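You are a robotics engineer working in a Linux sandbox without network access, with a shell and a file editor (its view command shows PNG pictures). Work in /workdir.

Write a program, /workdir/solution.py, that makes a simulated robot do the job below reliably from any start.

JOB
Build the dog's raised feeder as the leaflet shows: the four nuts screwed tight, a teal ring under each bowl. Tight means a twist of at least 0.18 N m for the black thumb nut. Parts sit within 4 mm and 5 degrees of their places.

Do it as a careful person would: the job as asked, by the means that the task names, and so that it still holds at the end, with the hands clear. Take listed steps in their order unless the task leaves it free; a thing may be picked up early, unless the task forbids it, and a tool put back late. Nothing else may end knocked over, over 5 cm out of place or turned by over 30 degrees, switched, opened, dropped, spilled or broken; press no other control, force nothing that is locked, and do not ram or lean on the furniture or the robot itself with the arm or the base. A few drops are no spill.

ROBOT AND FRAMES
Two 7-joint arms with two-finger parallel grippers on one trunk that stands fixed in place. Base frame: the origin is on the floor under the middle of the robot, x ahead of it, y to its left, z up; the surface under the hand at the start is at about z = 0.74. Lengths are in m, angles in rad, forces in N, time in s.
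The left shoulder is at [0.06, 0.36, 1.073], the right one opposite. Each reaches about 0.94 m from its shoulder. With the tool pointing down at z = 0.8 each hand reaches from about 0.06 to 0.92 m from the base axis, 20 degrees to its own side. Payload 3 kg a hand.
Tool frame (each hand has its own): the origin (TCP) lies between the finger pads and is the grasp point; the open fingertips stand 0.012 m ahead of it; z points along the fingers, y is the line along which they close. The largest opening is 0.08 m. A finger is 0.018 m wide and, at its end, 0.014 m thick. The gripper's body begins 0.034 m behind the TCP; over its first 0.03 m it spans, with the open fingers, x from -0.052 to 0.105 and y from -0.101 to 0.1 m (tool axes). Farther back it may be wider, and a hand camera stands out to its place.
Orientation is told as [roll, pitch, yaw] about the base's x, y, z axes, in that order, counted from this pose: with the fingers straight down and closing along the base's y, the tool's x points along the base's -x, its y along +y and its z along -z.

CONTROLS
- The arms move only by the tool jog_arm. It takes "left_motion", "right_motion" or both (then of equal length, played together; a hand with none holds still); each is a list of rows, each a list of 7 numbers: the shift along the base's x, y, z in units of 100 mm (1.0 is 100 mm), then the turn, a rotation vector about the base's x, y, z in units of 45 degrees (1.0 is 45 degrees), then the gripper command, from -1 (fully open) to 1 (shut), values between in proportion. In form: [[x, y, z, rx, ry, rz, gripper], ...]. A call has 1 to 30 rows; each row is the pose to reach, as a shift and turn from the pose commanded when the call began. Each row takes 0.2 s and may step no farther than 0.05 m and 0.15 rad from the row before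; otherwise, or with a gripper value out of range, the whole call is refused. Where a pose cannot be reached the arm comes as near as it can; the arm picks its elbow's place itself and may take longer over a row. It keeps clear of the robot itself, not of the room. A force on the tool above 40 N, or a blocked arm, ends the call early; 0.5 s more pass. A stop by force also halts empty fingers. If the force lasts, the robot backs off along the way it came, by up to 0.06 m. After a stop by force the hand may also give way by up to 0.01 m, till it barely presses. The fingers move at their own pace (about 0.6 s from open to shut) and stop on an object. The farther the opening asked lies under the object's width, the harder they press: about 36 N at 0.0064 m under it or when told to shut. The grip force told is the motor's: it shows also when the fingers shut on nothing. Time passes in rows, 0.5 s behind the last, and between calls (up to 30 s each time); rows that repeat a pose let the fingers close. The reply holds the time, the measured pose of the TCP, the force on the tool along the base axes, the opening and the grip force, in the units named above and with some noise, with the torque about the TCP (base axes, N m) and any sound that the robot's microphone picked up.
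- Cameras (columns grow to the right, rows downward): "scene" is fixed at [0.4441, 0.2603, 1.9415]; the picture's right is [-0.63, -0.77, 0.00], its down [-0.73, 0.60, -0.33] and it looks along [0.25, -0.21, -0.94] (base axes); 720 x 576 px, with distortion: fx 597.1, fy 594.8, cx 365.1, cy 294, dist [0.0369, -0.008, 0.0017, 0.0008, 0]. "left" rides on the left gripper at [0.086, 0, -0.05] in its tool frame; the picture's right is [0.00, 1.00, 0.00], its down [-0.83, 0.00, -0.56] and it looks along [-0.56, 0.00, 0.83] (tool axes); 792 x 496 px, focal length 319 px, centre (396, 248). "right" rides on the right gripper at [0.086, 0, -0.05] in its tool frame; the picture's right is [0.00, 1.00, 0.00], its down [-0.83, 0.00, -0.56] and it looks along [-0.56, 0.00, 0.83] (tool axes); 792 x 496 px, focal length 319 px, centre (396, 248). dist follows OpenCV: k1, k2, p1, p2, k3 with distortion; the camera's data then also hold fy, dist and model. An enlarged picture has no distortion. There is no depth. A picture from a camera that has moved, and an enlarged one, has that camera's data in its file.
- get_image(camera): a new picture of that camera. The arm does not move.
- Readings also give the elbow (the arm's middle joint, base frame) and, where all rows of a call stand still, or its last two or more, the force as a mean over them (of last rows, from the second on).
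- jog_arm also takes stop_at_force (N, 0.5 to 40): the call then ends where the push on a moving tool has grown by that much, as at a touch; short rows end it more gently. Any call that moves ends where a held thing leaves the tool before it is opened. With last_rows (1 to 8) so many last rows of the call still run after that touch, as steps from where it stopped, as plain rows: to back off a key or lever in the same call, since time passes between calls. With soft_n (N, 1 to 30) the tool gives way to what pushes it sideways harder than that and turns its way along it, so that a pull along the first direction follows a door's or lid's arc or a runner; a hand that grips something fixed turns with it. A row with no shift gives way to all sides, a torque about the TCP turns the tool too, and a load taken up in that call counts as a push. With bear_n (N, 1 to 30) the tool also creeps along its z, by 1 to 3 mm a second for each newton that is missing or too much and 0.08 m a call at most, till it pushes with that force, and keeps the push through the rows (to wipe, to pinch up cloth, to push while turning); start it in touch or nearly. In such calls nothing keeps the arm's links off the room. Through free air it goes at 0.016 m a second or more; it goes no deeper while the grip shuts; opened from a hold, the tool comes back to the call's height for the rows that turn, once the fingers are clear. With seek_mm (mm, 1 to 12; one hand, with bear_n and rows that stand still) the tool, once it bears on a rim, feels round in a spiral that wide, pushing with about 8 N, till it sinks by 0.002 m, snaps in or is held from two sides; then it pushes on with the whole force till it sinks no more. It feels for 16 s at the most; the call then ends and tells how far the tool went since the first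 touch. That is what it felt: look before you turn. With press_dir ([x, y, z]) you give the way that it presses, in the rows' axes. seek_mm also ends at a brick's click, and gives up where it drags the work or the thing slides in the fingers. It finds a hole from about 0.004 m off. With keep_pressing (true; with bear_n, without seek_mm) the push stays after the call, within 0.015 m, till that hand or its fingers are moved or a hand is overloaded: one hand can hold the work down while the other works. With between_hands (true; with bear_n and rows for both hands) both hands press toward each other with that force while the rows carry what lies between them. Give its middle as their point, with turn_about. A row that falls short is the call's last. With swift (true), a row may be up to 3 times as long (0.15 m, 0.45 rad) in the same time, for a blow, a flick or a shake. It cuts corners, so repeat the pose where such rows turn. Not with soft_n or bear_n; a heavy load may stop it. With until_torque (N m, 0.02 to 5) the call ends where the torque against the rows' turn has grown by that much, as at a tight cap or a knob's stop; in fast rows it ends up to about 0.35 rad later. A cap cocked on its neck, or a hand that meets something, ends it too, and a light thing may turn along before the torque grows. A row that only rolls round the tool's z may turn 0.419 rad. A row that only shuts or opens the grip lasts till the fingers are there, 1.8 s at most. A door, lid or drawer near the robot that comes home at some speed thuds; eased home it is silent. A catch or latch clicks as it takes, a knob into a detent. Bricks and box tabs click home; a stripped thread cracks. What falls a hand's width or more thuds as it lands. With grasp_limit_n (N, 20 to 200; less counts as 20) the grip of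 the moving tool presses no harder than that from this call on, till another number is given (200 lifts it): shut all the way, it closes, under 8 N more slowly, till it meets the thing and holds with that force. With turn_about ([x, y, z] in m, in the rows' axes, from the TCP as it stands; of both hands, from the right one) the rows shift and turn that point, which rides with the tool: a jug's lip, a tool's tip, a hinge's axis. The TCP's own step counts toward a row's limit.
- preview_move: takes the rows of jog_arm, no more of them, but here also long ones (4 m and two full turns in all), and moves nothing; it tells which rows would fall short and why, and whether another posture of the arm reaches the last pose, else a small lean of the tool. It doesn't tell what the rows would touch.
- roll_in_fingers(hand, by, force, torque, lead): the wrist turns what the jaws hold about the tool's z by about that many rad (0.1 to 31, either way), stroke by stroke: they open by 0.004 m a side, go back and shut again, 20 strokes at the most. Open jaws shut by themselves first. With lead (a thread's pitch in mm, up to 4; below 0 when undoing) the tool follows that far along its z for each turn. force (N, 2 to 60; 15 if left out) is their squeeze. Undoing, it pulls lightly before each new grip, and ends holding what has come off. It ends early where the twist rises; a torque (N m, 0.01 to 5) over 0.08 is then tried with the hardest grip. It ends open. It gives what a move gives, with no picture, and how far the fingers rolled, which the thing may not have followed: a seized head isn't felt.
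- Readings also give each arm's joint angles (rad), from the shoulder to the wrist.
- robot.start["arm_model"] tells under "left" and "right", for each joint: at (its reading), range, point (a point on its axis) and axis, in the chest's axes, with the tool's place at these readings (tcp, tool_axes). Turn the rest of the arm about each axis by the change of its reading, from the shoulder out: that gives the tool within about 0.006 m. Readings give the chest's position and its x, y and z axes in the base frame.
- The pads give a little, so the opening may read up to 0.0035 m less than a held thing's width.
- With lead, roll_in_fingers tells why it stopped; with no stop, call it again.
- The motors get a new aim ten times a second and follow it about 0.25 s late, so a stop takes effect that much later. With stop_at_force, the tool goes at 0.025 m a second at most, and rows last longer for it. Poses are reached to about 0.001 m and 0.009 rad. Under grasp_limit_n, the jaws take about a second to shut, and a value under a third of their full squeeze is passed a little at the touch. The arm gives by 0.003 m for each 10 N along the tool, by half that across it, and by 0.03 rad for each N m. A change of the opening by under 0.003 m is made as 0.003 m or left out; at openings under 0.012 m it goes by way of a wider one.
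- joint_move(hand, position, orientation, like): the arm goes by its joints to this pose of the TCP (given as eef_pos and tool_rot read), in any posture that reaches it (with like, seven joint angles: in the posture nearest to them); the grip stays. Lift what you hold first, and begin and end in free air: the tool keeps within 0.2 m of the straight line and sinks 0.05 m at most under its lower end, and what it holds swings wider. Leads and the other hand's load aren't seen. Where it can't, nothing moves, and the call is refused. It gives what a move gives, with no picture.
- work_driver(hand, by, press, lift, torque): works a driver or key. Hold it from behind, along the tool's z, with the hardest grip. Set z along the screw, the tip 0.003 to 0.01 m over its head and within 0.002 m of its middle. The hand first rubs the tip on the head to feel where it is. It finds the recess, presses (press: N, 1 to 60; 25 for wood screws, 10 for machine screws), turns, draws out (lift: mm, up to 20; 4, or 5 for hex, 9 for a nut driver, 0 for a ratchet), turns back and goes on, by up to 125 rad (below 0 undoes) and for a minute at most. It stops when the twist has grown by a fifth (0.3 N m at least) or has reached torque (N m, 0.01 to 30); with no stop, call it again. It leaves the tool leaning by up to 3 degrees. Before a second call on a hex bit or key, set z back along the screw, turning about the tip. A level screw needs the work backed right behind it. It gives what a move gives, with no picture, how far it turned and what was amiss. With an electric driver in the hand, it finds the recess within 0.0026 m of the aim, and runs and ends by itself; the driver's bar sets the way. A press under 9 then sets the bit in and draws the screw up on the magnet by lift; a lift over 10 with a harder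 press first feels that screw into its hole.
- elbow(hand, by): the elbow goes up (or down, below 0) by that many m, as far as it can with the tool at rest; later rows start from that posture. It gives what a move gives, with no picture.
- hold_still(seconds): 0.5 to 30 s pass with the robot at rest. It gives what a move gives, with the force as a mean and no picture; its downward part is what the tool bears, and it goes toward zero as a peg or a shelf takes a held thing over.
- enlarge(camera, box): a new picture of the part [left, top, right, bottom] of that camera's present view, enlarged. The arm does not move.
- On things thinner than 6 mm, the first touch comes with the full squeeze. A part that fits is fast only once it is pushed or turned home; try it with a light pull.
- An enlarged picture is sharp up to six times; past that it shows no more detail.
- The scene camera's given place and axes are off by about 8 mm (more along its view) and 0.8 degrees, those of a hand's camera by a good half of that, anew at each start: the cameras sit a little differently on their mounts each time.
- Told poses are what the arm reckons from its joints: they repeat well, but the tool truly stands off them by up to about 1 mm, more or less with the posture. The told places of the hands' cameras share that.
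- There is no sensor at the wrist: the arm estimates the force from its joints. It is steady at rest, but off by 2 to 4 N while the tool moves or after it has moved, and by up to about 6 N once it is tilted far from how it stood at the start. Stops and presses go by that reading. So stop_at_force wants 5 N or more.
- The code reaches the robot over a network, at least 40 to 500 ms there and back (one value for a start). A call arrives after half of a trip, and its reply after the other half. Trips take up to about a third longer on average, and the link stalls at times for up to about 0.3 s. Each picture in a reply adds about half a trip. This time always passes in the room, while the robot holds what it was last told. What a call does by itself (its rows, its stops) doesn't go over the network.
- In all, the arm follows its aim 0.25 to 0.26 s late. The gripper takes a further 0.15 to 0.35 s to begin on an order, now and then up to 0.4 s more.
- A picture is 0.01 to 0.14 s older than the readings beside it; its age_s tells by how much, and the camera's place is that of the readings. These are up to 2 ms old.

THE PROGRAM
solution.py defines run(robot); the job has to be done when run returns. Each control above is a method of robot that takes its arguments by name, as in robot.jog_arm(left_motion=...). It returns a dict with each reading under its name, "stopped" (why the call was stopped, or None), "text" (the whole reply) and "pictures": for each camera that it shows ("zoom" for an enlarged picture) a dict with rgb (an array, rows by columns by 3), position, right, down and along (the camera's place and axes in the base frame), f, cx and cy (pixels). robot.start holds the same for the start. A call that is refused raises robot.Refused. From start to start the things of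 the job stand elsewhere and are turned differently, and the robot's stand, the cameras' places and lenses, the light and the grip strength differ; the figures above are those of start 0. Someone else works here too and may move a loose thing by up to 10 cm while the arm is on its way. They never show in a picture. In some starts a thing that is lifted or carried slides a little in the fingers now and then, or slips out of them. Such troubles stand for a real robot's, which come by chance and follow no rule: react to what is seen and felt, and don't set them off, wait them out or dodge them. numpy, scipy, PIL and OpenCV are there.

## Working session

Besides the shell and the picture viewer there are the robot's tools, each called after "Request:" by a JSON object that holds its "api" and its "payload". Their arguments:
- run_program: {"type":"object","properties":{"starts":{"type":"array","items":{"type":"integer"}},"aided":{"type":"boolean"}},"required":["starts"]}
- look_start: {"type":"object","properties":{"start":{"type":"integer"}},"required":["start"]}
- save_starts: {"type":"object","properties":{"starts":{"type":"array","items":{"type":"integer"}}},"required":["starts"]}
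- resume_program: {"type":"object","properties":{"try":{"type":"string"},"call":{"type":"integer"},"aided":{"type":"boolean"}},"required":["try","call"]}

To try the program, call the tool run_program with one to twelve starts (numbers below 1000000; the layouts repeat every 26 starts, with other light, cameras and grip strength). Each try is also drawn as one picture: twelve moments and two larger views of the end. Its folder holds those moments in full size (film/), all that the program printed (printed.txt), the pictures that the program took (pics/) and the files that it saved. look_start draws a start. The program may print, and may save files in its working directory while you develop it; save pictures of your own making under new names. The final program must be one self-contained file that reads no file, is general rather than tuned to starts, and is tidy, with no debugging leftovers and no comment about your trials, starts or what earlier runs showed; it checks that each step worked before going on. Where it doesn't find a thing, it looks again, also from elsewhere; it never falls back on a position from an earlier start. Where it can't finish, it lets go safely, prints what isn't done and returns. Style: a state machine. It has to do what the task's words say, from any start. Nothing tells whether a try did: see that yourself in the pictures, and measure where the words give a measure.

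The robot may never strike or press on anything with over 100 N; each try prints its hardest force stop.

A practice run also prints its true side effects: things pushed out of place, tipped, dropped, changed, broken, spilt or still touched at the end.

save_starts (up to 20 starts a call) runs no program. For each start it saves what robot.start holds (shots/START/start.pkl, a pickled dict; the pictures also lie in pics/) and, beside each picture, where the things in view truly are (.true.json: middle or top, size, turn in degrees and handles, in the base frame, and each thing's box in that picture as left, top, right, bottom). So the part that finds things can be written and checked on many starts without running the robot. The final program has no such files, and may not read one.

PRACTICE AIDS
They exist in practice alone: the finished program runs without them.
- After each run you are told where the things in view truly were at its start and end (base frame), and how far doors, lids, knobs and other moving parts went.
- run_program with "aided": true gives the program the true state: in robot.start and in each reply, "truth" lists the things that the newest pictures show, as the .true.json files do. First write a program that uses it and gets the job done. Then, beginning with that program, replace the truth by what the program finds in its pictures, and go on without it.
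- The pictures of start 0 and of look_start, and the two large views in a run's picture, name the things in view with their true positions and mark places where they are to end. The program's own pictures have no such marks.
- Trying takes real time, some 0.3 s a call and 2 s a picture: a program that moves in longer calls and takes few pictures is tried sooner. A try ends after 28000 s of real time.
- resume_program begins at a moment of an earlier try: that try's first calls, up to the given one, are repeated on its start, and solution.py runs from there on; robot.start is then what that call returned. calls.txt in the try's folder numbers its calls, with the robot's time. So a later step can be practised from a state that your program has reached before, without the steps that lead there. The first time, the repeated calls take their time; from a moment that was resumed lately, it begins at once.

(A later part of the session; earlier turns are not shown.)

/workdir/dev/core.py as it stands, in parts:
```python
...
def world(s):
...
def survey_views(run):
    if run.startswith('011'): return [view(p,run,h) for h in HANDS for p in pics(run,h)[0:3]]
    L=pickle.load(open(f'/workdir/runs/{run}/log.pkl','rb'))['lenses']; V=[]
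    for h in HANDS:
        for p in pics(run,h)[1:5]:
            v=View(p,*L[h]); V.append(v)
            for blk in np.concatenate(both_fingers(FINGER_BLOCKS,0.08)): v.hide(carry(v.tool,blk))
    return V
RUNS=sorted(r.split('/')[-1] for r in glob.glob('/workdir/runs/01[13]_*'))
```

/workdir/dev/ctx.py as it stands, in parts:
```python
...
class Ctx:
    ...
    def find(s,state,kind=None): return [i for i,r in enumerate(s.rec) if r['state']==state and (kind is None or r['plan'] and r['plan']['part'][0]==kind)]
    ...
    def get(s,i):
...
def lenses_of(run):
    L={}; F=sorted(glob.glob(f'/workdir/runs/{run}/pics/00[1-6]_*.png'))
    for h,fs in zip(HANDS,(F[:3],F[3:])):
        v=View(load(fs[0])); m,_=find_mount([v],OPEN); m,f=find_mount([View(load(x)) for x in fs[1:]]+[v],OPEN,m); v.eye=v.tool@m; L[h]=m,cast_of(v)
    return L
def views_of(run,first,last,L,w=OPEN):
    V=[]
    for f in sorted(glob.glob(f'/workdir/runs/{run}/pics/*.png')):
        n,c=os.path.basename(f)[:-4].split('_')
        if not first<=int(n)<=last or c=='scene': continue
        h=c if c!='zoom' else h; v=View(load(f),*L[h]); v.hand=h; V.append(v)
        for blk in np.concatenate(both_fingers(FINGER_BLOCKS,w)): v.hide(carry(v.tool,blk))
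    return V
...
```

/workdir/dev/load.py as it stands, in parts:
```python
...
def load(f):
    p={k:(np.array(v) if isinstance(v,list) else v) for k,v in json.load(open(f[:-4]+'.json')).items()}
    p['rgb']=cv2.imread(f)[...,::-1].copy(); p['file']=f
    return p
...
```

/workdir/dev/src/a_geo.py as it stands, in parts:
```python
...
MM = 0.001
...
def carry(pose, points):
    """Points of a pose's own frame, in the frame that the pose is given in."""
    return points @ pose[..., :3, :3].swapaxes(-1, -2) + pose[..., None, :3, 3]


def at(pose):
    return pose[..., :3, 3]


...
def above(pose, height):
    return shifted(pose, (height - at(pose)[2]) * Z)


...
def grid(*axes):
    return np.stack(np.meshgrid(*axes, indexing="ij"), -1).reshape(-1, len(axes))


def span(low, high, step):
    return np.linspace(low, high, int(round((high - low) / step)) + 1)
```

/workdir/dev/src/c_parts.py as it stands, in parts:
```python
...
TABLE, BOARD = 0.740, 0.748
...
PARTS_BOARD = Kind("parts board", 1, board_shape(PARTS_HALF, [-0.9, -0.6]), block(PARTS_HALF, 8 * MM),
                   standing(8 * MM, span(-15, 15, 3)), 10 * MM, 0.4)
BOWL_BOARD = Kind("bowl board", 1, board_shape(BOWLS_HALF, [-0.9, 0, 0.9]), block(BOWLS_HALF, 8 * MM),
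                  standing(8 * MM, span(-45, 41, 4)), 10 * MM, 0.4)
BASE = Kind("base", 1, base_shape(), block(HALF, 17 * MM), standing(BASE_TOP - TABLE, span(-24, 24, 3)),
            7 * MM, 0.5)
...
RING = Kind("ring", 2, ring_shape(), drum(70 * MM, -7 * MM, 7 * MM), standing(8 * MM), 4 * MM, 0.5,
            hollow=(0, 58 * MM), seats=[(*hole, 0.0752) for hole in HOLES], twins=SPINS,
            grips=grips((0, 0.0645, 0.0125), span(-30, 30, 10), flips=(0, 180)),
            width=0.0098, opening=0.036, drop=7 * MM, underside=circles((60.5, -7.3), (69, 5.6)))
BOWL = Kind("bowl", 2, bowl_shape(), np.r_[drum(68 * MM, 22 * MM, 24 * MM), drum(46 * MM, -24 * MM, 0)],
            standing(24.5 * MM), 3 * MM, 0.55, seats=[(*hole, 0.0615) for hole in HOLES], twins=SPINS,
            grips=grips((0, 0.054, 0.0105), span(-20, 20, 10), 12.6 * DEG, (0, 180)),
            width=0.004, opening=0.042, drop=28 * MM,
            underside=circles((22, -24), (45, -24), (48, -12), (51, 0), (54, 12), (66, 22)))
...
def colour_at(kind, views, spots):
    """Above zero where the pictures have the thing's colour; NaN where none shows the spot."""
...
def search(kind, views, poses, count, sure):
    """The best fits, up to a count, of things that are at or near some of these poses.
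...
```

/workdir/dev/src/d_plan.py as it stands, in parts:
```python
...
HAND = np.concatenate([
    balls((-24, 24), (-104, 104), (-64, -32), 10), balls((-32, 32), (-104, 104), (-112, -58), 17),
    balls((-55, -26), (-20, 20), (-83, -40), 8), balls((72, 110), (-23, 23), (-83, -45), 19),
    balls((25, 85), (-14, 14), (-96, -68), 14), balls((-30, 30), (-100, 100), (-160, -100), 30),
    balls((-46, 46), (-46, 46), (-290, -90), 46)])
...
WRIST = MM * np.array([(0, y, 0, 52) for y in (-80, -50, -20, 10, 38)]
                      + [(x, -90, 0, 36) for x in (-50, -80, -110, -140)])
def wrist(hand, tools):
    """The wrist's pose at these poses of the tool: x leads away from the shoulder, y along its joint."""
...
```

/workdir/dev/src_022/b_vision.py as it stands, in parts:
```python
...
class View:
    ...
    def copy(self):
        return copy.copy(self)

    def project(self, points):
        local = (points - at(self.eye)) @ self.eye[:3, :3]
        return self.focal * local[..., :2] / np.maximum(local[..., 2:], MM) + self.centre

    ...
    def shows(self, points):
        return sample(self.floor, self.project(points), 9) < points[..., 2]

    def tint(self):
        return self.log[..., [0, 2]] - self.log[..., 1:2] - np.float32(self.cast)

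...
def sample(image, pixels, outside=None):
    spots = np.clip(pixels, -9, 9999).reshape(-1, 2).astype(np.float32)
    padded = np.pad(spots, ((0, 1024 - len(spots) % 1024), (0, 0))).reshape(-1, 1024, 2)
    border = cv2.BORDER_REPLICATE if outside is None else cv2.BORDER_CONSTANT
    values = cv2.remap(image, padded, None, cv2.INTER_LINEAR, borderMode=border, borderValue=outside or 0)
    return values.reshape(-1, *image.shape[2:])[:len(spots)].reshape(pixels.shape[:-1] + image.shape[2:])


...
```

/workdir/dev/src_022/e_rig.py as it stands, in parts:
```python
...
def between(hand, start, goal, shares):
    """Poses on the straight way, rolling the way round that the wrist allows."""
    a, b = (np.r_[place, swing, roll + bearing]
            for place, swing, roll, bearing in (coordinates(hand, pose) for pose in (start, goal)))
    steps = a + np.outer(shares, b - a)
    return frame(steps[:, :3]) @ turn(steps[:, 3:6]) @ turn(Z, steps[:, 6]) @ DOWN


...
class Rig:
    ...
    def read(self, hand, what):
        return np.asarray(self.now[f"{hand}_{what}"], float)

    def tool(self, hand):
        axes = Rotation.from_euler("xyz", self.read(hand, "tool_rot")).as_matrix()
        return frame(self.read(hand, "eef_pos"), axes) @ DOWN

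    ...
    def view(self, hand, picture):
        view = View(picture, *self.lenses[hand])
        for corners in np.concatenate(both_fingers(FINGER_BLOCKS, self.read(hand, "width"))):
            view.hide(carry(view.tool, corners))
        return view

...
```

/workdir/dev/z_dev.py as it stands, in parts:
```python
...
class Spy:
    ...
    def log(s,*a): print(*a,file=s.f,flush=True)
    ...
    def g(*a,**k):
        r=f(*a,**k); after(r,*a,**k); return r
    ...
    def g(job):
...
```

View /workdir/runs/027_start180/film/11_1452s.png

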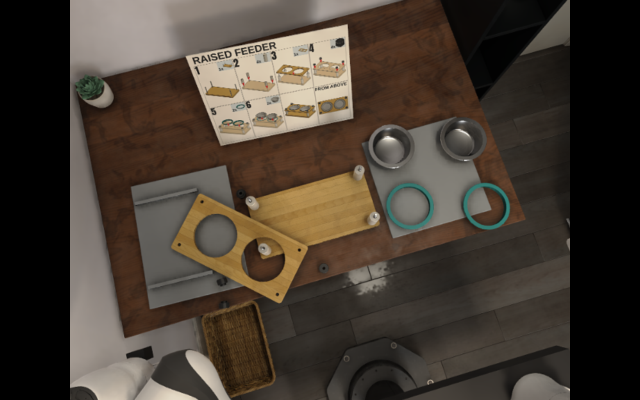

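```bash
cd /workdir/dev; export OMP_NUM_THREADS=1 OPENBLAS_NUM_THREADS=1; cat > t_room.py <<'E'
from ctx import *
for s in range(26):
    W=world(s); g=lambda k:[p for p in W if p.kind is k]
    pb=g(PARTS_BOARD)[0]; b=g(BASE)[0]; bb=g(BOWL_BOARD)
    print(s,'base',at(b.pose)[:2].round(3),'parts',at(pb.pose)[:2].round(3),'edge-base %.3f'%(carry(pb.pose,PARTS_BOARD.body)[:,1].max()-at(b.pose)[1]),'bowlb',at(bb[0].pose)[:2].round(3) if bb else '', 'ymin %.3f'%(min(at(p.pose)[1] for p in g(RING)+g(BOWL))))
run='022_start180'; L=lenses_of(run); V=views_of(run,7,20,L)
ims=[]
for v in V:
    im=np.clip(np.exp(v.log)-10,0,255).astype(np.uint8)[...,::-1].copy()
    for y,c in ((0.66,(0,255,0)),(0.70,(0,0,255)),(-0.46,(0,255,0)),(-0.50,(0,0,255)),(-0.55,(255,0,0))):
        P=grid(span(0.5,1.2,0.02),[y],[TABLE]); ok=((P-at(v.eye))@v.eye[:3,2]>0.05)
        for p in v.project(P)[ok]: cv2.circle(im,tuple(p.astype(int)),1,c,-1)
    ims.append(im); print(v.hand,at(v.eye).round(3))
cv2.imwrite('s1.png',np.vstack([np.hstack(ims[2:4]),np.hstack(ims[4:6])]))
E
python t_room.py; grep -h "^END" ../runs/0[12]*/log.txt | sed 's/.*elbows//' | sort -t, -k2 | tail -5; cat t_seq.py
```

```text
0 base [0.765 0.085] parts [0.763 0.435] edge-base 0.495 bowlb [ 0.745 -0.275] ymin -0.444
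1 base [0.765 0.085] parts [0.763 0.435] edge-base 0.495 bowlb [ 0.736 -0.285] ymin -0.456
2 base [0.765 0.035] parts [0.763 0.385] edge-base 0.495 bowlb [ 0.745 -0.346] ymin -0.496
3 base [0.765 0.135] parts [0.763 0.485] edge-base 0.495 bowlb [ 0.749 -0.233] ymin -0.393
4 base [0.765 0.085] parts [0.745 0.441] edge-base 0.504 bowlb [ 0.745 -0.275] ymin -0.405
5 base [0.765 0.135] parts [0.763 0.485] edge-base 0.495 bowlb [ 0.745 -0.225] ymin -0.376
6 base [0.765 0.085] parts [0.761 0.447] edge-base 0.510 bowlb [ 0.745 -0.275] ymin -0.403
7 base [0.765 0.085] parts [0.763 0.435] edge-base 0.495 bowlb [ 0.738 -0.281] ymin -0.431
8 base [0.765 0.085] parts [0.763 0.435] edge-base 0.495 bowlb [ 0.745 -0.275] ymin -0.409
9 base [0.765 0.085] parts [0.757 0.446] edge-base 0.516 bowlb [ 0.745 -0.275] ymin -0.413
10 base [0.765 0.085] parts [0.756 0.45 ] edge-base 0.523 bowlb [ 0.744 -0.283] ymin -0.418
11 base [0.765 0.085] parts [0.763 0.435] edge-base 0.495 bowlb [ 0.745 -0.275] ymin -0.413
12 base [0.765 0.185] parts [0.763 0.535] edge-base 0.495 bowlb [ 0.745 -0.175] ymin -0.312
13 base [0.765 0.085] parts [0.763 0.435] edge-base 0.495 bowlb [ 0.745 -0.275] ymin -0.400
14 base [0.815 0.085] parts [0.813 0.435] edge-base 0.495 bowlb [ 0.795 -0.275] ymin -0.442
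15 base [0.765 0.085] parts [0.763 0.435] edge-base 0.495 bowlb [ 0.745 -0.275] ymin -0.416
16 base [0.765 0.135] parts [0.763 0.485] edge-base 0.495 bowlb [ 0.745 -0.225] ymin -0.386
17 base [0.765 0.085] parts [0.763 0.435] edge-base 0.495 bowlb [ 0.745 -0.275] ymin -0.409
18 base [0.765 0.035] parts [0.766 0.4  ] edge-base 0.510 bowlb [ 0.745 -0.325] ymin -0.435
19 base [0.765 0.085] parts [0.763 0.435] edge-base 0.495 bowlb [ 0.745 -0.275] ymin -0.434
20 base [0.765 0.185] parts [0.759 0.539] edge-base 0.499 bowlb [ 0.745 -0.175] ymin -0.341
21 base [0.765 0.085] parts [0.763 0.435] edge-base 0.495 bowlb [ 0.741 -0.269] ymin -0.432
22 base [0.765 0.085] parts [0.763 0.435] edge-base 0.495 bowlb [ 0.745 -0.275] ymin -0.440
23 base [0.765 0.185] parts [0.774 0.54 ] edge-base 0.503 bowlb [ 0.734 -0.201] ymin -0.322
24 base [0.765 0.085] parts [0.772 0.45 ] edge-base 0.516 bowlb [ 0.745 -0.275] ymin -0.414
25 base [0.765 0.085] parts [0.739 0.454] edge-base 0.517 bowlb [ 0.745 -0.275] ymin -0.439
left [0.474 0.25  1.1  ]
right [ 0.479 -0.253  1.094]
left [0.605 0.149 1.125]
right [ 0.608 -0.423  1.118]
left [0.605 0.45  1.125]
right [ 0.608 -0.123  1.118]
left [0.709 0.299 1.038]
right [ 0.694 -0.253  1.032]
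 {'left': [0.04, 0.5, 1.0], 'right': [-0.38, -0.26, 1.23]}
 {'left': [0.14, 0.52, 1.04], 'right': [-0.46, -0.16, 1.1]}
 {'left': [0.18, 0.56, 1.03], 'right': [-0.46, -0.14, 1.16]}
 {'left': [0.2, 0.62, 1.0], 'right': [-0.41, -0.08, 1.02]}
 {'left': [0.23, 0.67, 1.02], 'right': [-0.39, -0.13, 1.1]}
from core import *
import time, sys
from multiprocessing import Pool
def one(s):
    B=Bench(world(s)); out=[]; t0=time.time(); worst=0
    for step in range(30):
        if not any(B.free_seats(k) for k in ORDER): break
        t=time.time(); p=B.next_transfer(); worst=max(worst,time.time()-t)
        if p is None:
            if B.shortfall():
                out.append('DRAW%d%s'%(B.shortfall()*1e3,'!!' if any(map(B.in_the_way,B.loose(LEG,NUT))) else '')); B.move_base(B.drawn_base().pose); continue
            out.append('STUCK '+' '.join(show(q.pose) for q in B.loose(next(k for k in ORDER if B.free_seats(k))))); break
        tilt=lambda T:np.arccos(min(1,-T[2,2]))/DEG
        out.append('%s%s%s:%.0f/%.0f'%(p.hand[0].upper(),{'top':'t'}.get(p.part.kind.name,p.part.kind.name[0]),'P' if p.target.seat is None else p.target.seat,p.cost,tilt(p.put)))
        B=B.changed(p.part,p.target)
    return '%d %.0fs/%.0fs '%(s,time.time()-t0,worst)+' '.join(out)
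if __name__=='__main__':
    L=[int(a) for a in sys.argv[1:]] or range(26)
    for l in Pool(2).imap(one,L): print(l,flush=True)
```

View /workdir/dev/s1.png

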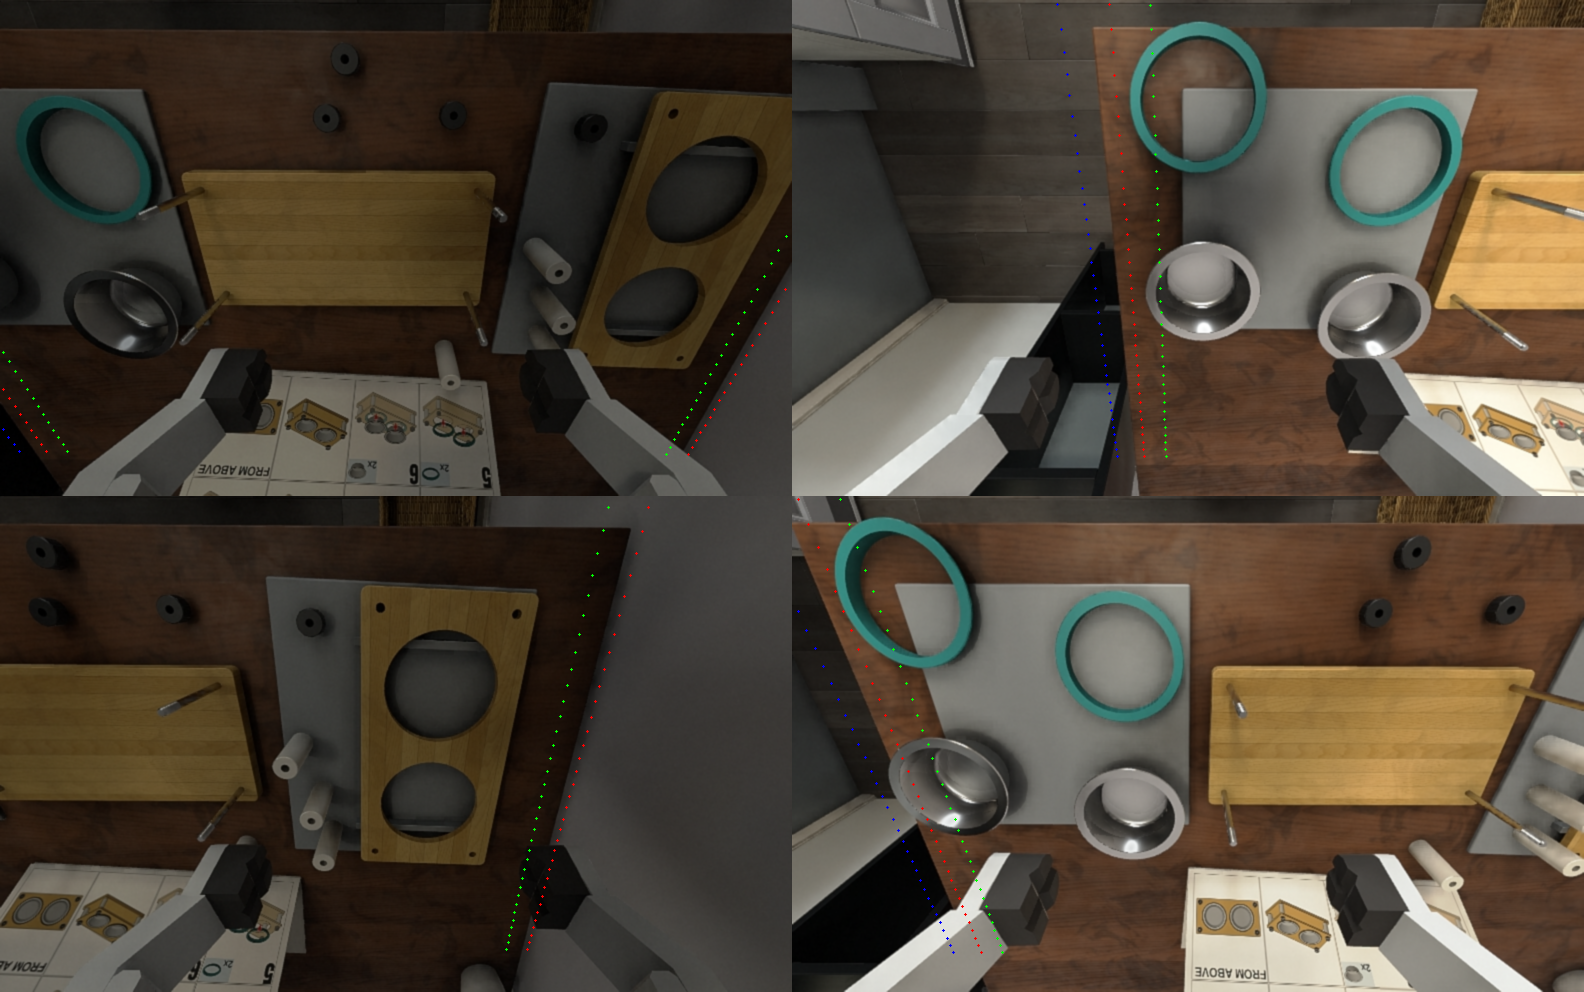

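```bash
cd /workdir/dev; export OMP_NUM_THREADS=1 OPENBLAS_NUM_THREADS=1; cat > t_wall.py <<'E'
from ctx import *
exec(open('src/e_rig.py').read())
import re
def find_wall(views):
    ys = span(0.56, 0.88, 4 * MM)
    grey = np.nan_to_num(colour_at(PARTS_BOARD, views, grid(ys, span(0.56, 0.9, 0.02), [TABLE])))
    steps = np.correlate(grey.reshape(len(ys), -1).mean(1), np.repeat([-1, 1], 8), "valid")
    return ys[steps.argmax() + 7], steps.max()/16, np.sort(steps[abs(np.arange(len(steps))-steps.argmax())>8])[-1]/16
for run in RUNS:
    s=int(run.split('start')[1]); w=at(world(s)[0].pose)[1]+0.6
    if run.startswith('013'): print(run,'%.3f'%w,np.round(find_wall(survey_views(run)),3))
for f in sorted(glob.glob('../runs/022_*')):
    run=f.split('/')[-1]; s=int(run.split('start')[1]); w=at(world(s)[0].pose)[1]+0.6
    print(run,'%.3f'%w,np.round(find_wall(views_of(run,7,20,lenses_of(run))[:8]),3))
for f in sorted(glob.glob('../runs/0*/rec.pkl')):
    run=f.split('/')[-2]; s=int(run.split('start')[1]); w=at(world(s)[0].pose)[1]+0.6
    e=re.search(r"elbows \{'left': \[[-\d.]+, ([\d.]+)",open(f.replace('rec.pkl','log.txt')).read()); m=[]
    for r in pickle.load(open(f,'rb')):
        q=r['plan']
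        if r['state']=='fetch' and q['hand']=='left':
            W=between('left',above(q['pick'],.96),above(q['put'],.96),span(0,1,.1))
            m.append((w-max((carry(W,HAND[:,:3])[...,1]+HAND[:,3]).max(),(carry(wrist('left',W),WRIST[:,:3])[...,1]+WRIST[:,3]).max()),q['part'][0]))
    if m and (min(m)[0]<0.06 or e and w-float(e[1])<0.16): print(run,'elbow gap',e and round(w-float(e[1]),2),'hand gap %.3f %s'%min(m))
E
python t_wall.py
```

```text
013_start53 0.685 [0.828 0.026 0.015]
013_start55 0.735 [0.632 0.068 0.059]
013_start57 0.735 [0.636 0.068 0.063]
013_start58 0.685 [0.824 0.031 0.024]
013_start60 0.685 [0.828 0.014 0.008]
013_start64 0.785 [0.648 0.106 0.1  ]
013_start66 0.685 [0.616 0.014 0.007]
013_start71 0.685 [0.832 0.019 0.009]
013_start72 0.785 [0.632 0.118 0.106]
013_start73 0.685 [0.832 0.026 0.01 ]
013_start75 0.785 [0.648 0.125 0.112]
013_start77 0.685 [0.624 0.039 0.032]
022_start158 0.635 [0.64  0.014 0.006]
022_start160 0.685 [0.636 0.023 0.017]
022_start165 0.685 [0.636 0.021 0.02 ]
022_start166 0.685 [0.808 0.035 0.023]
022_start169 0.685 [0.824 0.025 0.013]
022_start171 0.685 [0.828 0.026 0.011]
022_start172 0.735 [0.636 0.066 0.061]
022_start174 0.635 [0.836 0.009 0.006]
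022_start178 0.685 [0.832 0.019 0.007]
022_start180 0.685 [0.656 0.029 0.027]Traceback (most recent call last):
  File "/workdir/dev/t_wall.py", line 17, in <module>
    e=re.search(r"elbows \{'left': \[[-\d.]+, ([\d.]+)",open(f.replace('rec.pkl','log.txt')).read()); m=[]
                                                        ~~~~^^^^^^^^^^^^^^^^^^^^^^^^^^^^^^^^
FileNotFoundError: [Errno 2] No such file or directory: '../runs/013_start73/log.txt'
```

```bash
cd /workdir/runs; for f in 0*/log.txt; do awk -v r=${f%/*} '/^FETCH/{h=$0} /held thing left|the held thing/ && /^TROUBLE/{print r, h, "|", $2, $6}' $f; done | sed 's/ t[0-9]* c[0-9]*//;s/  */ /g' | cut -c1-150; for f in 022*/printed.txt; do echo $f $(grep -c "held thing" $f); done | tr '\n' ' '
```

```text
016_start81 FETCH left nut [0.737 0.396 0.758] -> 0 [0.635 0.287 0.858] cost 2.1 tilt 0 | carry 5
018_start107 FETCH left leg [0.901 0.398 0.783] -> 1 [0.835 0.294 0.796] cost 3.0 tilt 20 | fetch 8
018_start116 FETCH left leg [0.588 0.435 0.783] -> 0 [0.694 0.344 0.796] cost 2.1 tilt 0 | carry 5
018_start116 FETCH left leg [0.88 0.45 0.783] -> 1 [0.834 0.343 0.796] cost 2.6 tilt 15 | fetch 8
018_start118 FETCH left leg [0.951 0.348 0.783] -> 1 [0.798 0.244 0.796] cost 5.0 tilt 40 | fetch 7
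019_start150 FETCH left nut [0.879 0.221 0.75 ] -> None [0.731 0.445 0.758] cost 4.4 tilt 15 | fetch 7
027_start166 FETCH right leg [0.622 0.258 0.775] -> 3 [ 0.835 -0.075 0.796] cost 2.8 tilt 20 | fetch 4
027_start166 FETCH left top [0.753 0.497 0.772] -> 0 [0.726 0.087 0.841] cost 1.3 tilt 0 | fetch 5
027_start171 FETCH left leg [0.903 0.35 0.783] -> 1 [0.841 0.238 0.796] cost 3.1 tilt 20 | fetch 7
027_start171 FETCH left leg [0.933 0.302 0.783] -> 2 [ 0.691 -0.076 0.796] cost 3.8 tilt 30 | fetch 4
022_start158/printed.txt 2 022_start160/printed.txt 0 022_start165/printed.txt 2 022_start166/printed.txt 2 022_start169/printed.txt 0 022_start171/printed.txt 1 022_start172/printed.txt 0 022_start174/printed.txt 0 022_start178/printed.txt 0 022_start180/printed.txt 0 
```

```bash
cd /workdir/dev; sed -n 1,175p src/b_vision.py
```

```text
# ---------------------------------------------------------------- shapes

class Shape:
    """The edges of a rigid thing. Each edge point knows the two faces that meet there."""

    def __init__(self, colour=None, marks=((0, 0, 0),), spacing=2 * MM, doubt=0.25 * MM):
        self.colour, self.marks, self.spacing, self.doubt = colour, np.array(marks, float), spacing, doubt
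        self.edges = np.zeros((0, 4, 3))
        self.barrels, self.lids = [], []

    def add(self, points, tangents, face, other_face):
        rows = np.stack(np.broadcast_arrays(points, tangents, face, other_face), 1)
        self.edges = np.concatenate([self.edges, rows])
        return self

    def line(self, a, b, face, other_face):
        count = int(norm(b - a) / self.spacing) + 1
        steps = (np.arange(count)[:, None] + 0.5) / count
        return self.add(a + (b - a) * steps, unit(b - a), face, other_face)

    def rim(self, radius, z, side, up, middle=(0, 0)):
        """A circular edge; side is 1 round a barrel, -1 round an opening, 0 round a dark hole."""
        count = max(int(2 * np.pi * radius / self.spacing), 16)
        angles = np.linspace(0, 2 * np.pi, count, endpoint=False)[:, None]
        out = np.cos(angles) * X + np.sin(angles) * Y
        return self.add([*middle, z] + radius * out, np.cross(Z, out), side * out if side else up * Z, up * Z)

    def barrel(self, radius, low, high, middle=(0, 0)):
        """The two side outlines of a cylinder, which move with the eye."""
        count = int((high - low) / self.spacing) + 1
        self.barrels += [(*middle, z, radius) for z in np.linspace(low, high, count + 2)[1:-1]]
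        return self

    def lid(self, inner, outer, z, middle=(0, 0)):
        """A flat ring that hides the edges behind it."""
        self.lids.append((np.array([*middle, z]), inner, outer))
        return self

    def slab(self, half, low, high, corner=10 * MM):
        for out, along in ((X, Y), (-X, Y), (Y, X), (-Y, X)):
            middle, reach = out * [*half, 0], along * (along[:2] @ half - corner)
            for z, up in ((low, -Z), (high, Z)):
                self.line(middle - reach + z * Z, middle + reach + z * Z, out, up)
        return self

    def around(self, point, radius):
        """The piece of the shape that lies within a level distance of a point."""
        piece = copy.copy(self)
        piece.edges = self.edges[norm((self.edges[:, 0] - point)[:, :2], axis=1) < radius]
        return piece

    def outline(self, eyes, stride=1):
        """For each eye: points, tangents, outward directions (zero on creases), visibility."""
        points, tangents, *faces = self.edges[::stride].transpose(1, 0, 2)
        sight = eyes[:, None] - points
        first, second = ((sight * face).sum(-1) > 0 for face in faces)
        columns = [np.broadcast_to(points, sight.shape), np.broadcast_to(tangents, sight.shape),
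                   (first ^ second)[..., None] * (faces[0] + faces[1]), first | second]
        for side in (-1, 1) if self.barrels else ():
            barrels = np.array(self.barrels[::stride])
            level = (eyes[:, None] - barrels[:, :3]) * [1, 1, 0]
            cos = barrels[:, 3:] / np.maximum(norm(level, axis=-1, keepdims=True), barrels[:, 3:])
            out = cos * unit(level) + side * np.sqrt(1 - cos ** 2) * np.cross(Z, unit(level))
            more = barrels[:, :3] + barrels[:, 3:] * out, 0 * out + Z, out, cos[..., 0] < 1
            columns = [np.concatenate(pair, 1) for pair in zip(columns, more)]
        points, seen = columns[0], columns[3]
        sight = eyes[:, None] - points
        for middle, inner, outer in self.lids:
            share = (middle[2] - points[..., 2]) / (sight[..., 2] + 1e-9)
            radius = norm(points + share[..., None] * sight - middle, axis=-1)
            seen &= ~((share > 1e-4) & (share < 1) & (radius > inner) & (radius < outer))
        return columns


# One finger, from the middle of its pad: the edges that its camera sees, and the room it takes.
FINGER_EDGES = MM * np.array([
    [(8.82, 1.0, 10.03), (8.91, 13.0, 10.21)], [(8.71, 9.48, 9.7), (8.68, 9.46, -5.2)],
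    [(8.91, 14.17, 8.4), (8.77, 14.39, -5.4)], [(8.8, 8.01, -5.54), (-8.8, 8.02, -5.59)],
    [(8.57, 8.12, -5.45), (10.01, 18.49, -22.99)], [(9.02, 15.49, -5.17), (9.75, 24.06, -19.43)],
    [(-8.69, 7.73, -5.67), (-10.55, 15.98, -18.76)], [(-8.75, 0.0, -5.04), (-8.91, 8.0, -5.18)]])
FINGER_BLOCKS = MM * np.array([
    [(x, y, z) for x in (-10, 10) for y, z in corners] for corners in (
        ((-1, 11), (15, 11), (-1, -6), (16, -6)),
        ((7, -5), (16, -5), (16, -22), (27, -22)),
        ((12, -19), (28, -19), (12, -40), (30, -40)))])


def both_fingers(points, width):
    return [(points + width / 2 * Y) * [1, side, 1] for side in (-1, 1)]


def finger_shape(width):
    shape = Shape(spacing=0.8 * MM, doubt=0)
    for a, b in np.concatenate(both_fingers(FINGER_EDGES, width)):
        shape.line(a, b, X, X)
    return shape


# ---------------------------------------------------------------- pictures

MOUNT = frame((0.086, 0, -0.05), np.c_[Y, -X, Z]) @ turn(X, -np.arctan2(0.5632, 0.8263))

# The tests that a material passes: weights of red, blue, brightness, colourfulness and 1.
COLOURS = {"white": [(0, 0, 1, -1.5, 0.3)], "black": [(0, 0, 0, -3, 0.45), (0, 0, -1.2, 0, 0.15)],
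           "bamboo": [(-2, -2, 0, 0, -0.24)], "teal": [(-1, 0, 0, 0, -0.3)], "grey": [(0, 0, 0, -2.5, 0.35)]}


class View:
    """A hand camera's picture, with the camera's true pose and a map of what is hidden."""

    def __init__(self, picture, mount=MOUNT, cast=(0, 0)):
        axes = np.c_[picture["right"], picture["down"], picture["along"]]
        self.tool = frame(picture["position"], Rotation.from_matrix(axes).as_matrix()) @ inv(MOUNT)
        self.eye = self.tool @ mount
        self.focal, self.centre = picture["f"], np.array([picture["cx"], picture["cy"]]) - 0.5
        self.rgb = cv2.GaussianBlur(picture["rgb"].astype(np.float32), (0, 0), 0.7) + 10
        self.log = np.log(self.rgb)
        self.size, self.cast, self.maps = np.array(self.rgb.shape[1::-1]), cast, {}
        self.floor = np.zeros(self.log.shape[:2], np.float32)

    def copy(self):
        return copy.copy(self)

    def project(self, points):
        local = (points - at(self.eye)) @ self.eye[:3, :3]
        return self.focal * local[..., :2] / np.maximum(local[..., 2:], MM) + self.centre

    def hide(self, points, height=np.inf, windows=()):
        """Marks the hull of these points, but for its windows, as hiding all below the height."""
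        if ((points - at(self.eye)) @ self.eye[:3, 2]).min() > MM:
            mask = 0 * self.floor
            for loop, value in [(points, min(height, 9))] + [(window, 0) for window in windows]:
                hull = cv2.convexHull(np.clip(self.project(loop), -30000, 30000).astype(np.int32))
                cv2.fillConvexPoly(mask, hull, value)
            self.floor = np.maximum(self.floor, mask)

    def shows(self, points):
        return sample(self.floor, self.project(points), 9) < points[..., 2]

    def tint(self):
        return self.log[..., [0, 2]] - self.log[..., 1:2] - np.float32(self.cast)

    def likeness(self, colour, pixels):
        if colour not in self.maps:
            tint, light = cv2.GaussianBlur(self.tint(), (0, 0), 0.7), self.log.mean(2)
            cues = np.dstack([tint, light - light.mean(), norm(tint, axis=2), 0 * light + 1])
            self.maps[colour] = cues @ np.float32(COLOURS[colour]).T
        return sample(self.maps[colour], pixels)

    def trace(self, shape, poses, stride=1):
        """The outline at each pose: points, pixels, outward normals, which are silhouette, seen."""
        eyes = carry(inv(poses), at(self.eye)[None])[:, 0]
        points, tangents, outward, seen = shape.outline(eyes, stride)
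        place = carry(poses, points)
        pixels = self.project(place)
        along, out = (self.project(carry(poses, points + 0.1 * MM * way)) - pixels
                      for way in (tangents, outward))
        normals = unit(along[..., ::-1] * [1, -1])
        normals *= np.where((normals * out).sum(-1) < 0, -1, 1)[..., None]
        return place, pixels, normals, outward.any(-1), seen & self.shows(place)


def sample(image, pixels, outside=None):
    spots = np.clip(pixels, -9, 9999).reshape(-1, 2).astype(np.float32)
    padded = np.pad(spots, ((0, 1024 - len(spots) % 1024), (0, 0))).reshape(-1, 1024, 2)
    border = cv2.BORDER_REPLICATE if outside is None else cv2.BORDER_CONSTANT
    values = cv2.remap(image, padded, None, cv2.INTER_LINEAR, borderMode=border, borderValue=outside or 0)
    return values.reshape(-1, *image.shape[2:])[:len(spots)].reshape(pixels.shape[:-1] + image.shape[2:])


def contrast(view, colour, inside, outside, silhouette):
    """The change across an edge; it counts against a silhouette if it goes the wrong way."""
    change = norm(sample(view.log, inside) - sample(view.log, outside), axis=-1)
```

```bash
cd /workdir/dev; export OMP_NUM_THREADS=1 OPENBLAS_NUM_THREADS=1; cat > t_wall.py <<'E'
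from ctx import *
exec(open('src/e_rig.py').read())
import re
def profile(views):
    ys = span(0.56, 0.88, 8 * MM)
    spots = grid(ys, span(0.56, 0.9, 0.02), [TABLE]).reshape(len(ys), -1, 3)
    red = [np.where(view.shows(spots), sample(view.tint(), view.project(spots)) @ [1, -1], np.nan) for view in views]
    return ys, np.nanmedian(np.concatenate(red, 1), 1)
S={}
for run in RUNS:
    if run.startswith('013'): S[run]=profile(survey_views(run))
for f in sorted(glob.glob('../runs/022_*')):
    run=f.split('/')[-1]; S[run]=profile(views_of(run,7,20,lenses_of(run))[:8])
for run,(ys,p) in S.items():
    s=int(run.split('start')[1]); w=at(world(s)[0].pose)[1]+0.6; i=abs(ys-w).argmin()
    print(run,'%.3f'%w,'table %.2f..%.2f'%(p[i-7:i-1].min(),p[i-7:i-1].max()),'edge',p[i-1:i+2].round(2),'wall %.2f..%.2f'%(np.nanmin(p[i+2:]),np.nanmax(p[i+2:])))
for f in sorted(glob.glob('../runs/0*/rec.pkl')):
    run=f.split('/')[-2]; s=int(run.split('start')[1]); w=at(world(s)[0].pose)[1]+0.6
    if not os.path.exists(f.replace('rec.pkl','log.txt')): continue
    e=re.search(r"elbows \{'left': \[[-\d.]+, ([\d.]+)",open(f.replace('rec.pkl','log.txt')).read()); m=[]
    for r in pickle.load(open(f,'rb')):
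        q=r['plan']
        if r['state']=='fetch' and q['hand']=='left':
            W=between('left',above(q['pick'],.96),above(q['put'],.96),span(0,1,.1))
            m.append((w-max((carry(W,HAND[:,:3])[...,1]+HAND[:,3]).max(),(carry(wrist('left',W),WRIST[:,:3])[...,1]+WRIST[:,3]).max()),q['part'][0]))
    if m and (min(m)[0]<0.06 or e and w-float(e[1])<0.16): print(run,'elbow gap',e and round(w-float(e[1]),2),'hand gap %.3f %s'%min(m))
E
python t_wall.py 2>&1 | grep -v Warn
```

```text
013_start53 0.685 table 0.58..0.62 edge [0.63 0.65 0.64] wall 0.11..0.68
013_start55 0.735 table 0.08..0.10 edge [0.11 0.14 0.57] wall 0.07..0.64
013_start57 0.735 table 0.05..0.05 edge [0.05 0.05 0.05] wall 0.04..0.59
013_start58 0.685 table 0.54..0.61 edge [0.59 0.46 0.48] wall 0.12..0.59
013_start60 0.685 table 0.21..0.44 edge [0.51 0.36 0.49] wall 0.03..0.50
013_start64 0.785 table 0.08..0.65 edge [0.69 0.69 0.68] wall 0.06..0.60
013_start66 0.685 table 0.04..0.55 edge [0.31 0.06 0.06] wall 0.06..0.07
013_start71 0.685 table 0.31..0.55 edge [0.28 0.09 0.09] wall 0.08..0.09
013_start72 0.785 table 0.09..0.69 edge [0.69 0.68 0.64] wall 0.06..0.60
013_start73 0.685 table 0.54..0.58 edge [0.59 0.61 0.6 ] wall 0.09..0.63
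013_start75 0.785 table 0.04..0.57 edge [0.59 0.62 0.62] wall 0.01..0.63
013_start77 0.685 table 0.09..0.62 edge [0.09 0.09 0.09] wall 0.08..0.64
022_start158 0.635 table 0.06..0.08 edge [0.07 0.06 0.07] wall 0.04..0.06
022_start160 0.685 table 0.09..0.58 edge [0.1 0.1 0.1] wall 0.09..0.61
022_start165 0.685 table 0.12..0.58 edge [0.11 0.13 0.13] wall 0.09..0.61
022_start166 0.685 table 0.09..0.61 edge [0.09 0.09 0.1 ] wall 0.09..0.64
022_start169 0.685 table 0.36..0.51 edge [0.06 0.07 0.07] wall 0.07..0.53
022_start171 0.685 table 0.36..0.55 edge [0.33 0.1  0.1 ] wall 0.10..0.58
022_start172 0.735 table 0.10..0.11 edge [0.1  0.11 0.34] wall 0.10..0.71
022_start174 0.635 table 0.06..0.07 edge [0.09 0.07 0.08] wall 0.05..0.12
022_start178 0.685 table 0.56..0.61 edge [0.5  0.33 0.27] wall 0.20..0.63
022_start180 0.685 table 0.06..0.63 edge [0.06 0.07 0.06] wall 0.07..0.65
016_start81 elbow gap 0.27 hand gap 0.046 nut
019_start150 elbow gap 0.11 hand gap 0.089 top
027_start180 elbow gap 0.12 hand gap -0.101 nut
```

```bash
cd /workdir/dev; export OMP_NUM_THREADS=1 OPENBLAS_NUM_THREADS=1; cat > t_wall.py <<'E'
from ctx import *
def find_wall(views):
    xs, ys = span(0.56, 0.9, 0.02), span(0.56, 0.88, 4 * MM)
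    grey = np.nan_to_num(colour_at(PARTS_BOARD, views, grid(xs, ys, [TABLE]))).reshape(len(xs), -1).mean(0)
    steps = np.correlate(grey, np.repeat([-1, 1], 8))
    return ys[steps.argmax() + 7], steps.max()/16, np.sort(steps[abs(np.arange(len(steps))-steps.argmax())>8])[-1]/16
def rep(run,V):
    s=int(run.split('start')[1]); w=at(world(s)[0].pose)[1]+0.6
    print(run,'%.3f'%w,np.round(find_wall(V),3))
for run in RUNS: rep(run,survey_views(run))
for f in sorted(glob.glob('../runs/022_*')):
    run=f.split('/')[-1]; rep(run,views_of(run,7,20,lenses_of(run))[:8])
C=Ctx('027_start180')
for i in C.find('survey')[:3]: rep('027_start180',C.get(i)[2])
C=Ctx('027_start166')
for i in C.find('survey'): rep('027_start166',C.get(i)[2])
E
python t_wall.py 2>&1 | grep -v Warn
```

```text
011_start31 0.735 [0.736 0.371 0.044]
011_start37 0.685 [0.684 0.383 0.048]
011_start40 0.685 [0.684 0.343 0.036]
011_start46 0.785 [0.784 0.398 0.06 ]
013_start53 0.685 [0.684 0.394 0.041]
013_start55 0.735 [0.736 0.387 0.053]
013_start57 0.735 [0.736 0.399 0.048]
013_start58 0.685 [0.684 0.398 0.043]
013_start60 0.685 [0.684 0.361 0.02 ]
013_start64 0.785 [0.784 0.393 0.048]
013_start66 0.685 [0.684 0.366 0.033]
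013_start71 0.685 [0.68  0.374 0.048]
013_start72 0.785 [0.784 0.373 0.069]
013_start73 0.685 [0.684 0.393 0.044]
013_start75 0.785 [0.784 0.391 0.062]
013_start77 0.685 [0.684 0.397 0.048]
022_start158 0.635 [0.636 0.361 0.006]
022_start160 0.685 [0.684 0.379 0.055]
022_start165 0.685 [0.68  0.383 0.059]
022_start166 0.685 [0.684 0.397 0.051]
022_start169 0.685 [0.684 0.355 0.056]
022_start171 0.685 [0.684 0.389 0.042]
022_start172 0.735 [0.736 0.372 0.047]
022_start174 0.635 [0.636 0.379 0.022]
022_start178 0.685 [0.684 0.387 0.053]
022_start180 0.685 [0.684 0.42  0.042]
027_start180 0.685 [0.684 0.421 0.043]
027_start180 0.685 [0.684 0.422 0.043]
027_start180 0.685 [0.684 0.425 0.013]
027_start166 0.685 [0.684 0.399 0.051]
027_start166 0.685 [0.684 0.4   0.051]
027_start166 0.685 [0.684 0.398 0.051]
027_start166 0.685 [0.684 0.401 0.006]
027_start166 0.685 [0.684 0.401 0.006]
027_start166 0.685 [0.684 0.4   0.006]
027_start166 0.685 [0.684 0.398 0.006]
```

```bash
cd /workdir/dev; export OMP_NUM_THREADS=1 OPENBLAS_NUM_THREADS=1; cat > t_legdrop.py <<'E'
import glob,re,ast,numpy as np
for f in sorted(glob.glob('../runs/0*/log.txt')):
    L=open(f).read().split('\n'); head=None; ev=None; pos=None
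    for l in L:
        if l.startswith('FETCH'): head=l
        m=re.search(r"held thing left the tool.*\(\[([^\]]*)\]",l)
        if m: pos=[float(x) for x in m[1].split(',')]; ev='real'
        m=re.search(r'DROPPED at \[([^\]]*)\]',l)
        if m: pos=[float(x) for x in m[1].split()]; ev='inj'
        if l.strip().startswith('true:') and ev:
            if ' leg ' in head:
                T=[t for t in ast.literal_eval(l.split('true:')[1].strip()) if t[0]=='whi']
                print(f.split('/')[-2],ev,'pick',head.split(' leg ')[1].split('->')[0],'drop',np.round(pos,2),'lying',[(t[1][:2],t[2]) for t in T])
            ev=None
E
python t_legdrop.py; for f in ../runs/022*/printed.txt; do grep -H "held thing" $f | cut -c9-70; done
```

```text
019_start130 inj pick [0.709 0.343 0.783]  drop [0.71 0.34 0.96] lying [([659, 331], 90)]
019_start130 inj pick [0.554 0.305 0.775]  drop [0.55 0.3  0.96] lying [([659, 331], 90), ([354, 264], 90)]
019_start133 inj pick [0.767 0.366 0.783]  drop [0.73 0.17 0.96] lying [([794, 292], 90)]
019_start133 inj pick [0.902 0.4   0.783]  drop [0.9  0.4  0.93] lying [([961, 378], 99), ([950, 299], 90), ([794, 292], 90)]
019_start138 inj pick [0.81  0.35  0.783]  drop [0.69 0.24 0.95] lying []
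019_start138 inj pick [0.705 0.354 0.783]  drop [0.82 0.25 0.96] lying [([733, 366], 66)]
019_start144 inj pick [0.818 0.355 0.783]  drop [0.82 0.36 0.95] lying []
019_start144 inj pick [0.862 0.349 0.783]  drop [0.86 0.35 0.93] lying []
019_start150 inj pick [0.6   0.325 0.775]  drop [0.7  0.34 0.96] lying [([549, 355], 90), ([645, 288], 72)]
019_start150 inj pick [0.901 0.454 0.783]  drop [0.9  0.46 0.96] lying [([549, 355], 90)]
019_start153 inj pick [0.822 0.455 0.783]  drop [0.72 0.13 0.96] lying []
019_start153 inj pick [0.763 0.259 0.796]  drop [0.72 0.12 0.96] lying []
027_start166 real pick [0.622 0.258 0.775]  drop [0.62 0.26 0.86] lying [([579, 239], 90)]
027_start171 real pick [0.903 0.35  0.783]  drop [0.9  0.35 0.95] lying [([985, 314], 90)]
027_start171 real pick [0.933 0.302 0.783]  drop [0.93 0.3  0.88] lying [([985, 314], 90)]
022_start158/printed.txt:fetch: stopped in row 5 (right hand):
022_start158/printed.txt:carry: stopped in row 4 (right hand):
022_start165/printed.txt:fetch: stopped in row 5 (left hand): 
022_start165/printed.txt:fetch: stopped in row 5 (left hand): 
022_start166/printed.txt:fetch: stopped in row 6 (right hand):
022_start166/printed.txt:fetch: stopped in row 6 (left hand): 
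022_start171/printed.txt:fetch: stopped in row 6 (left hand): 
```

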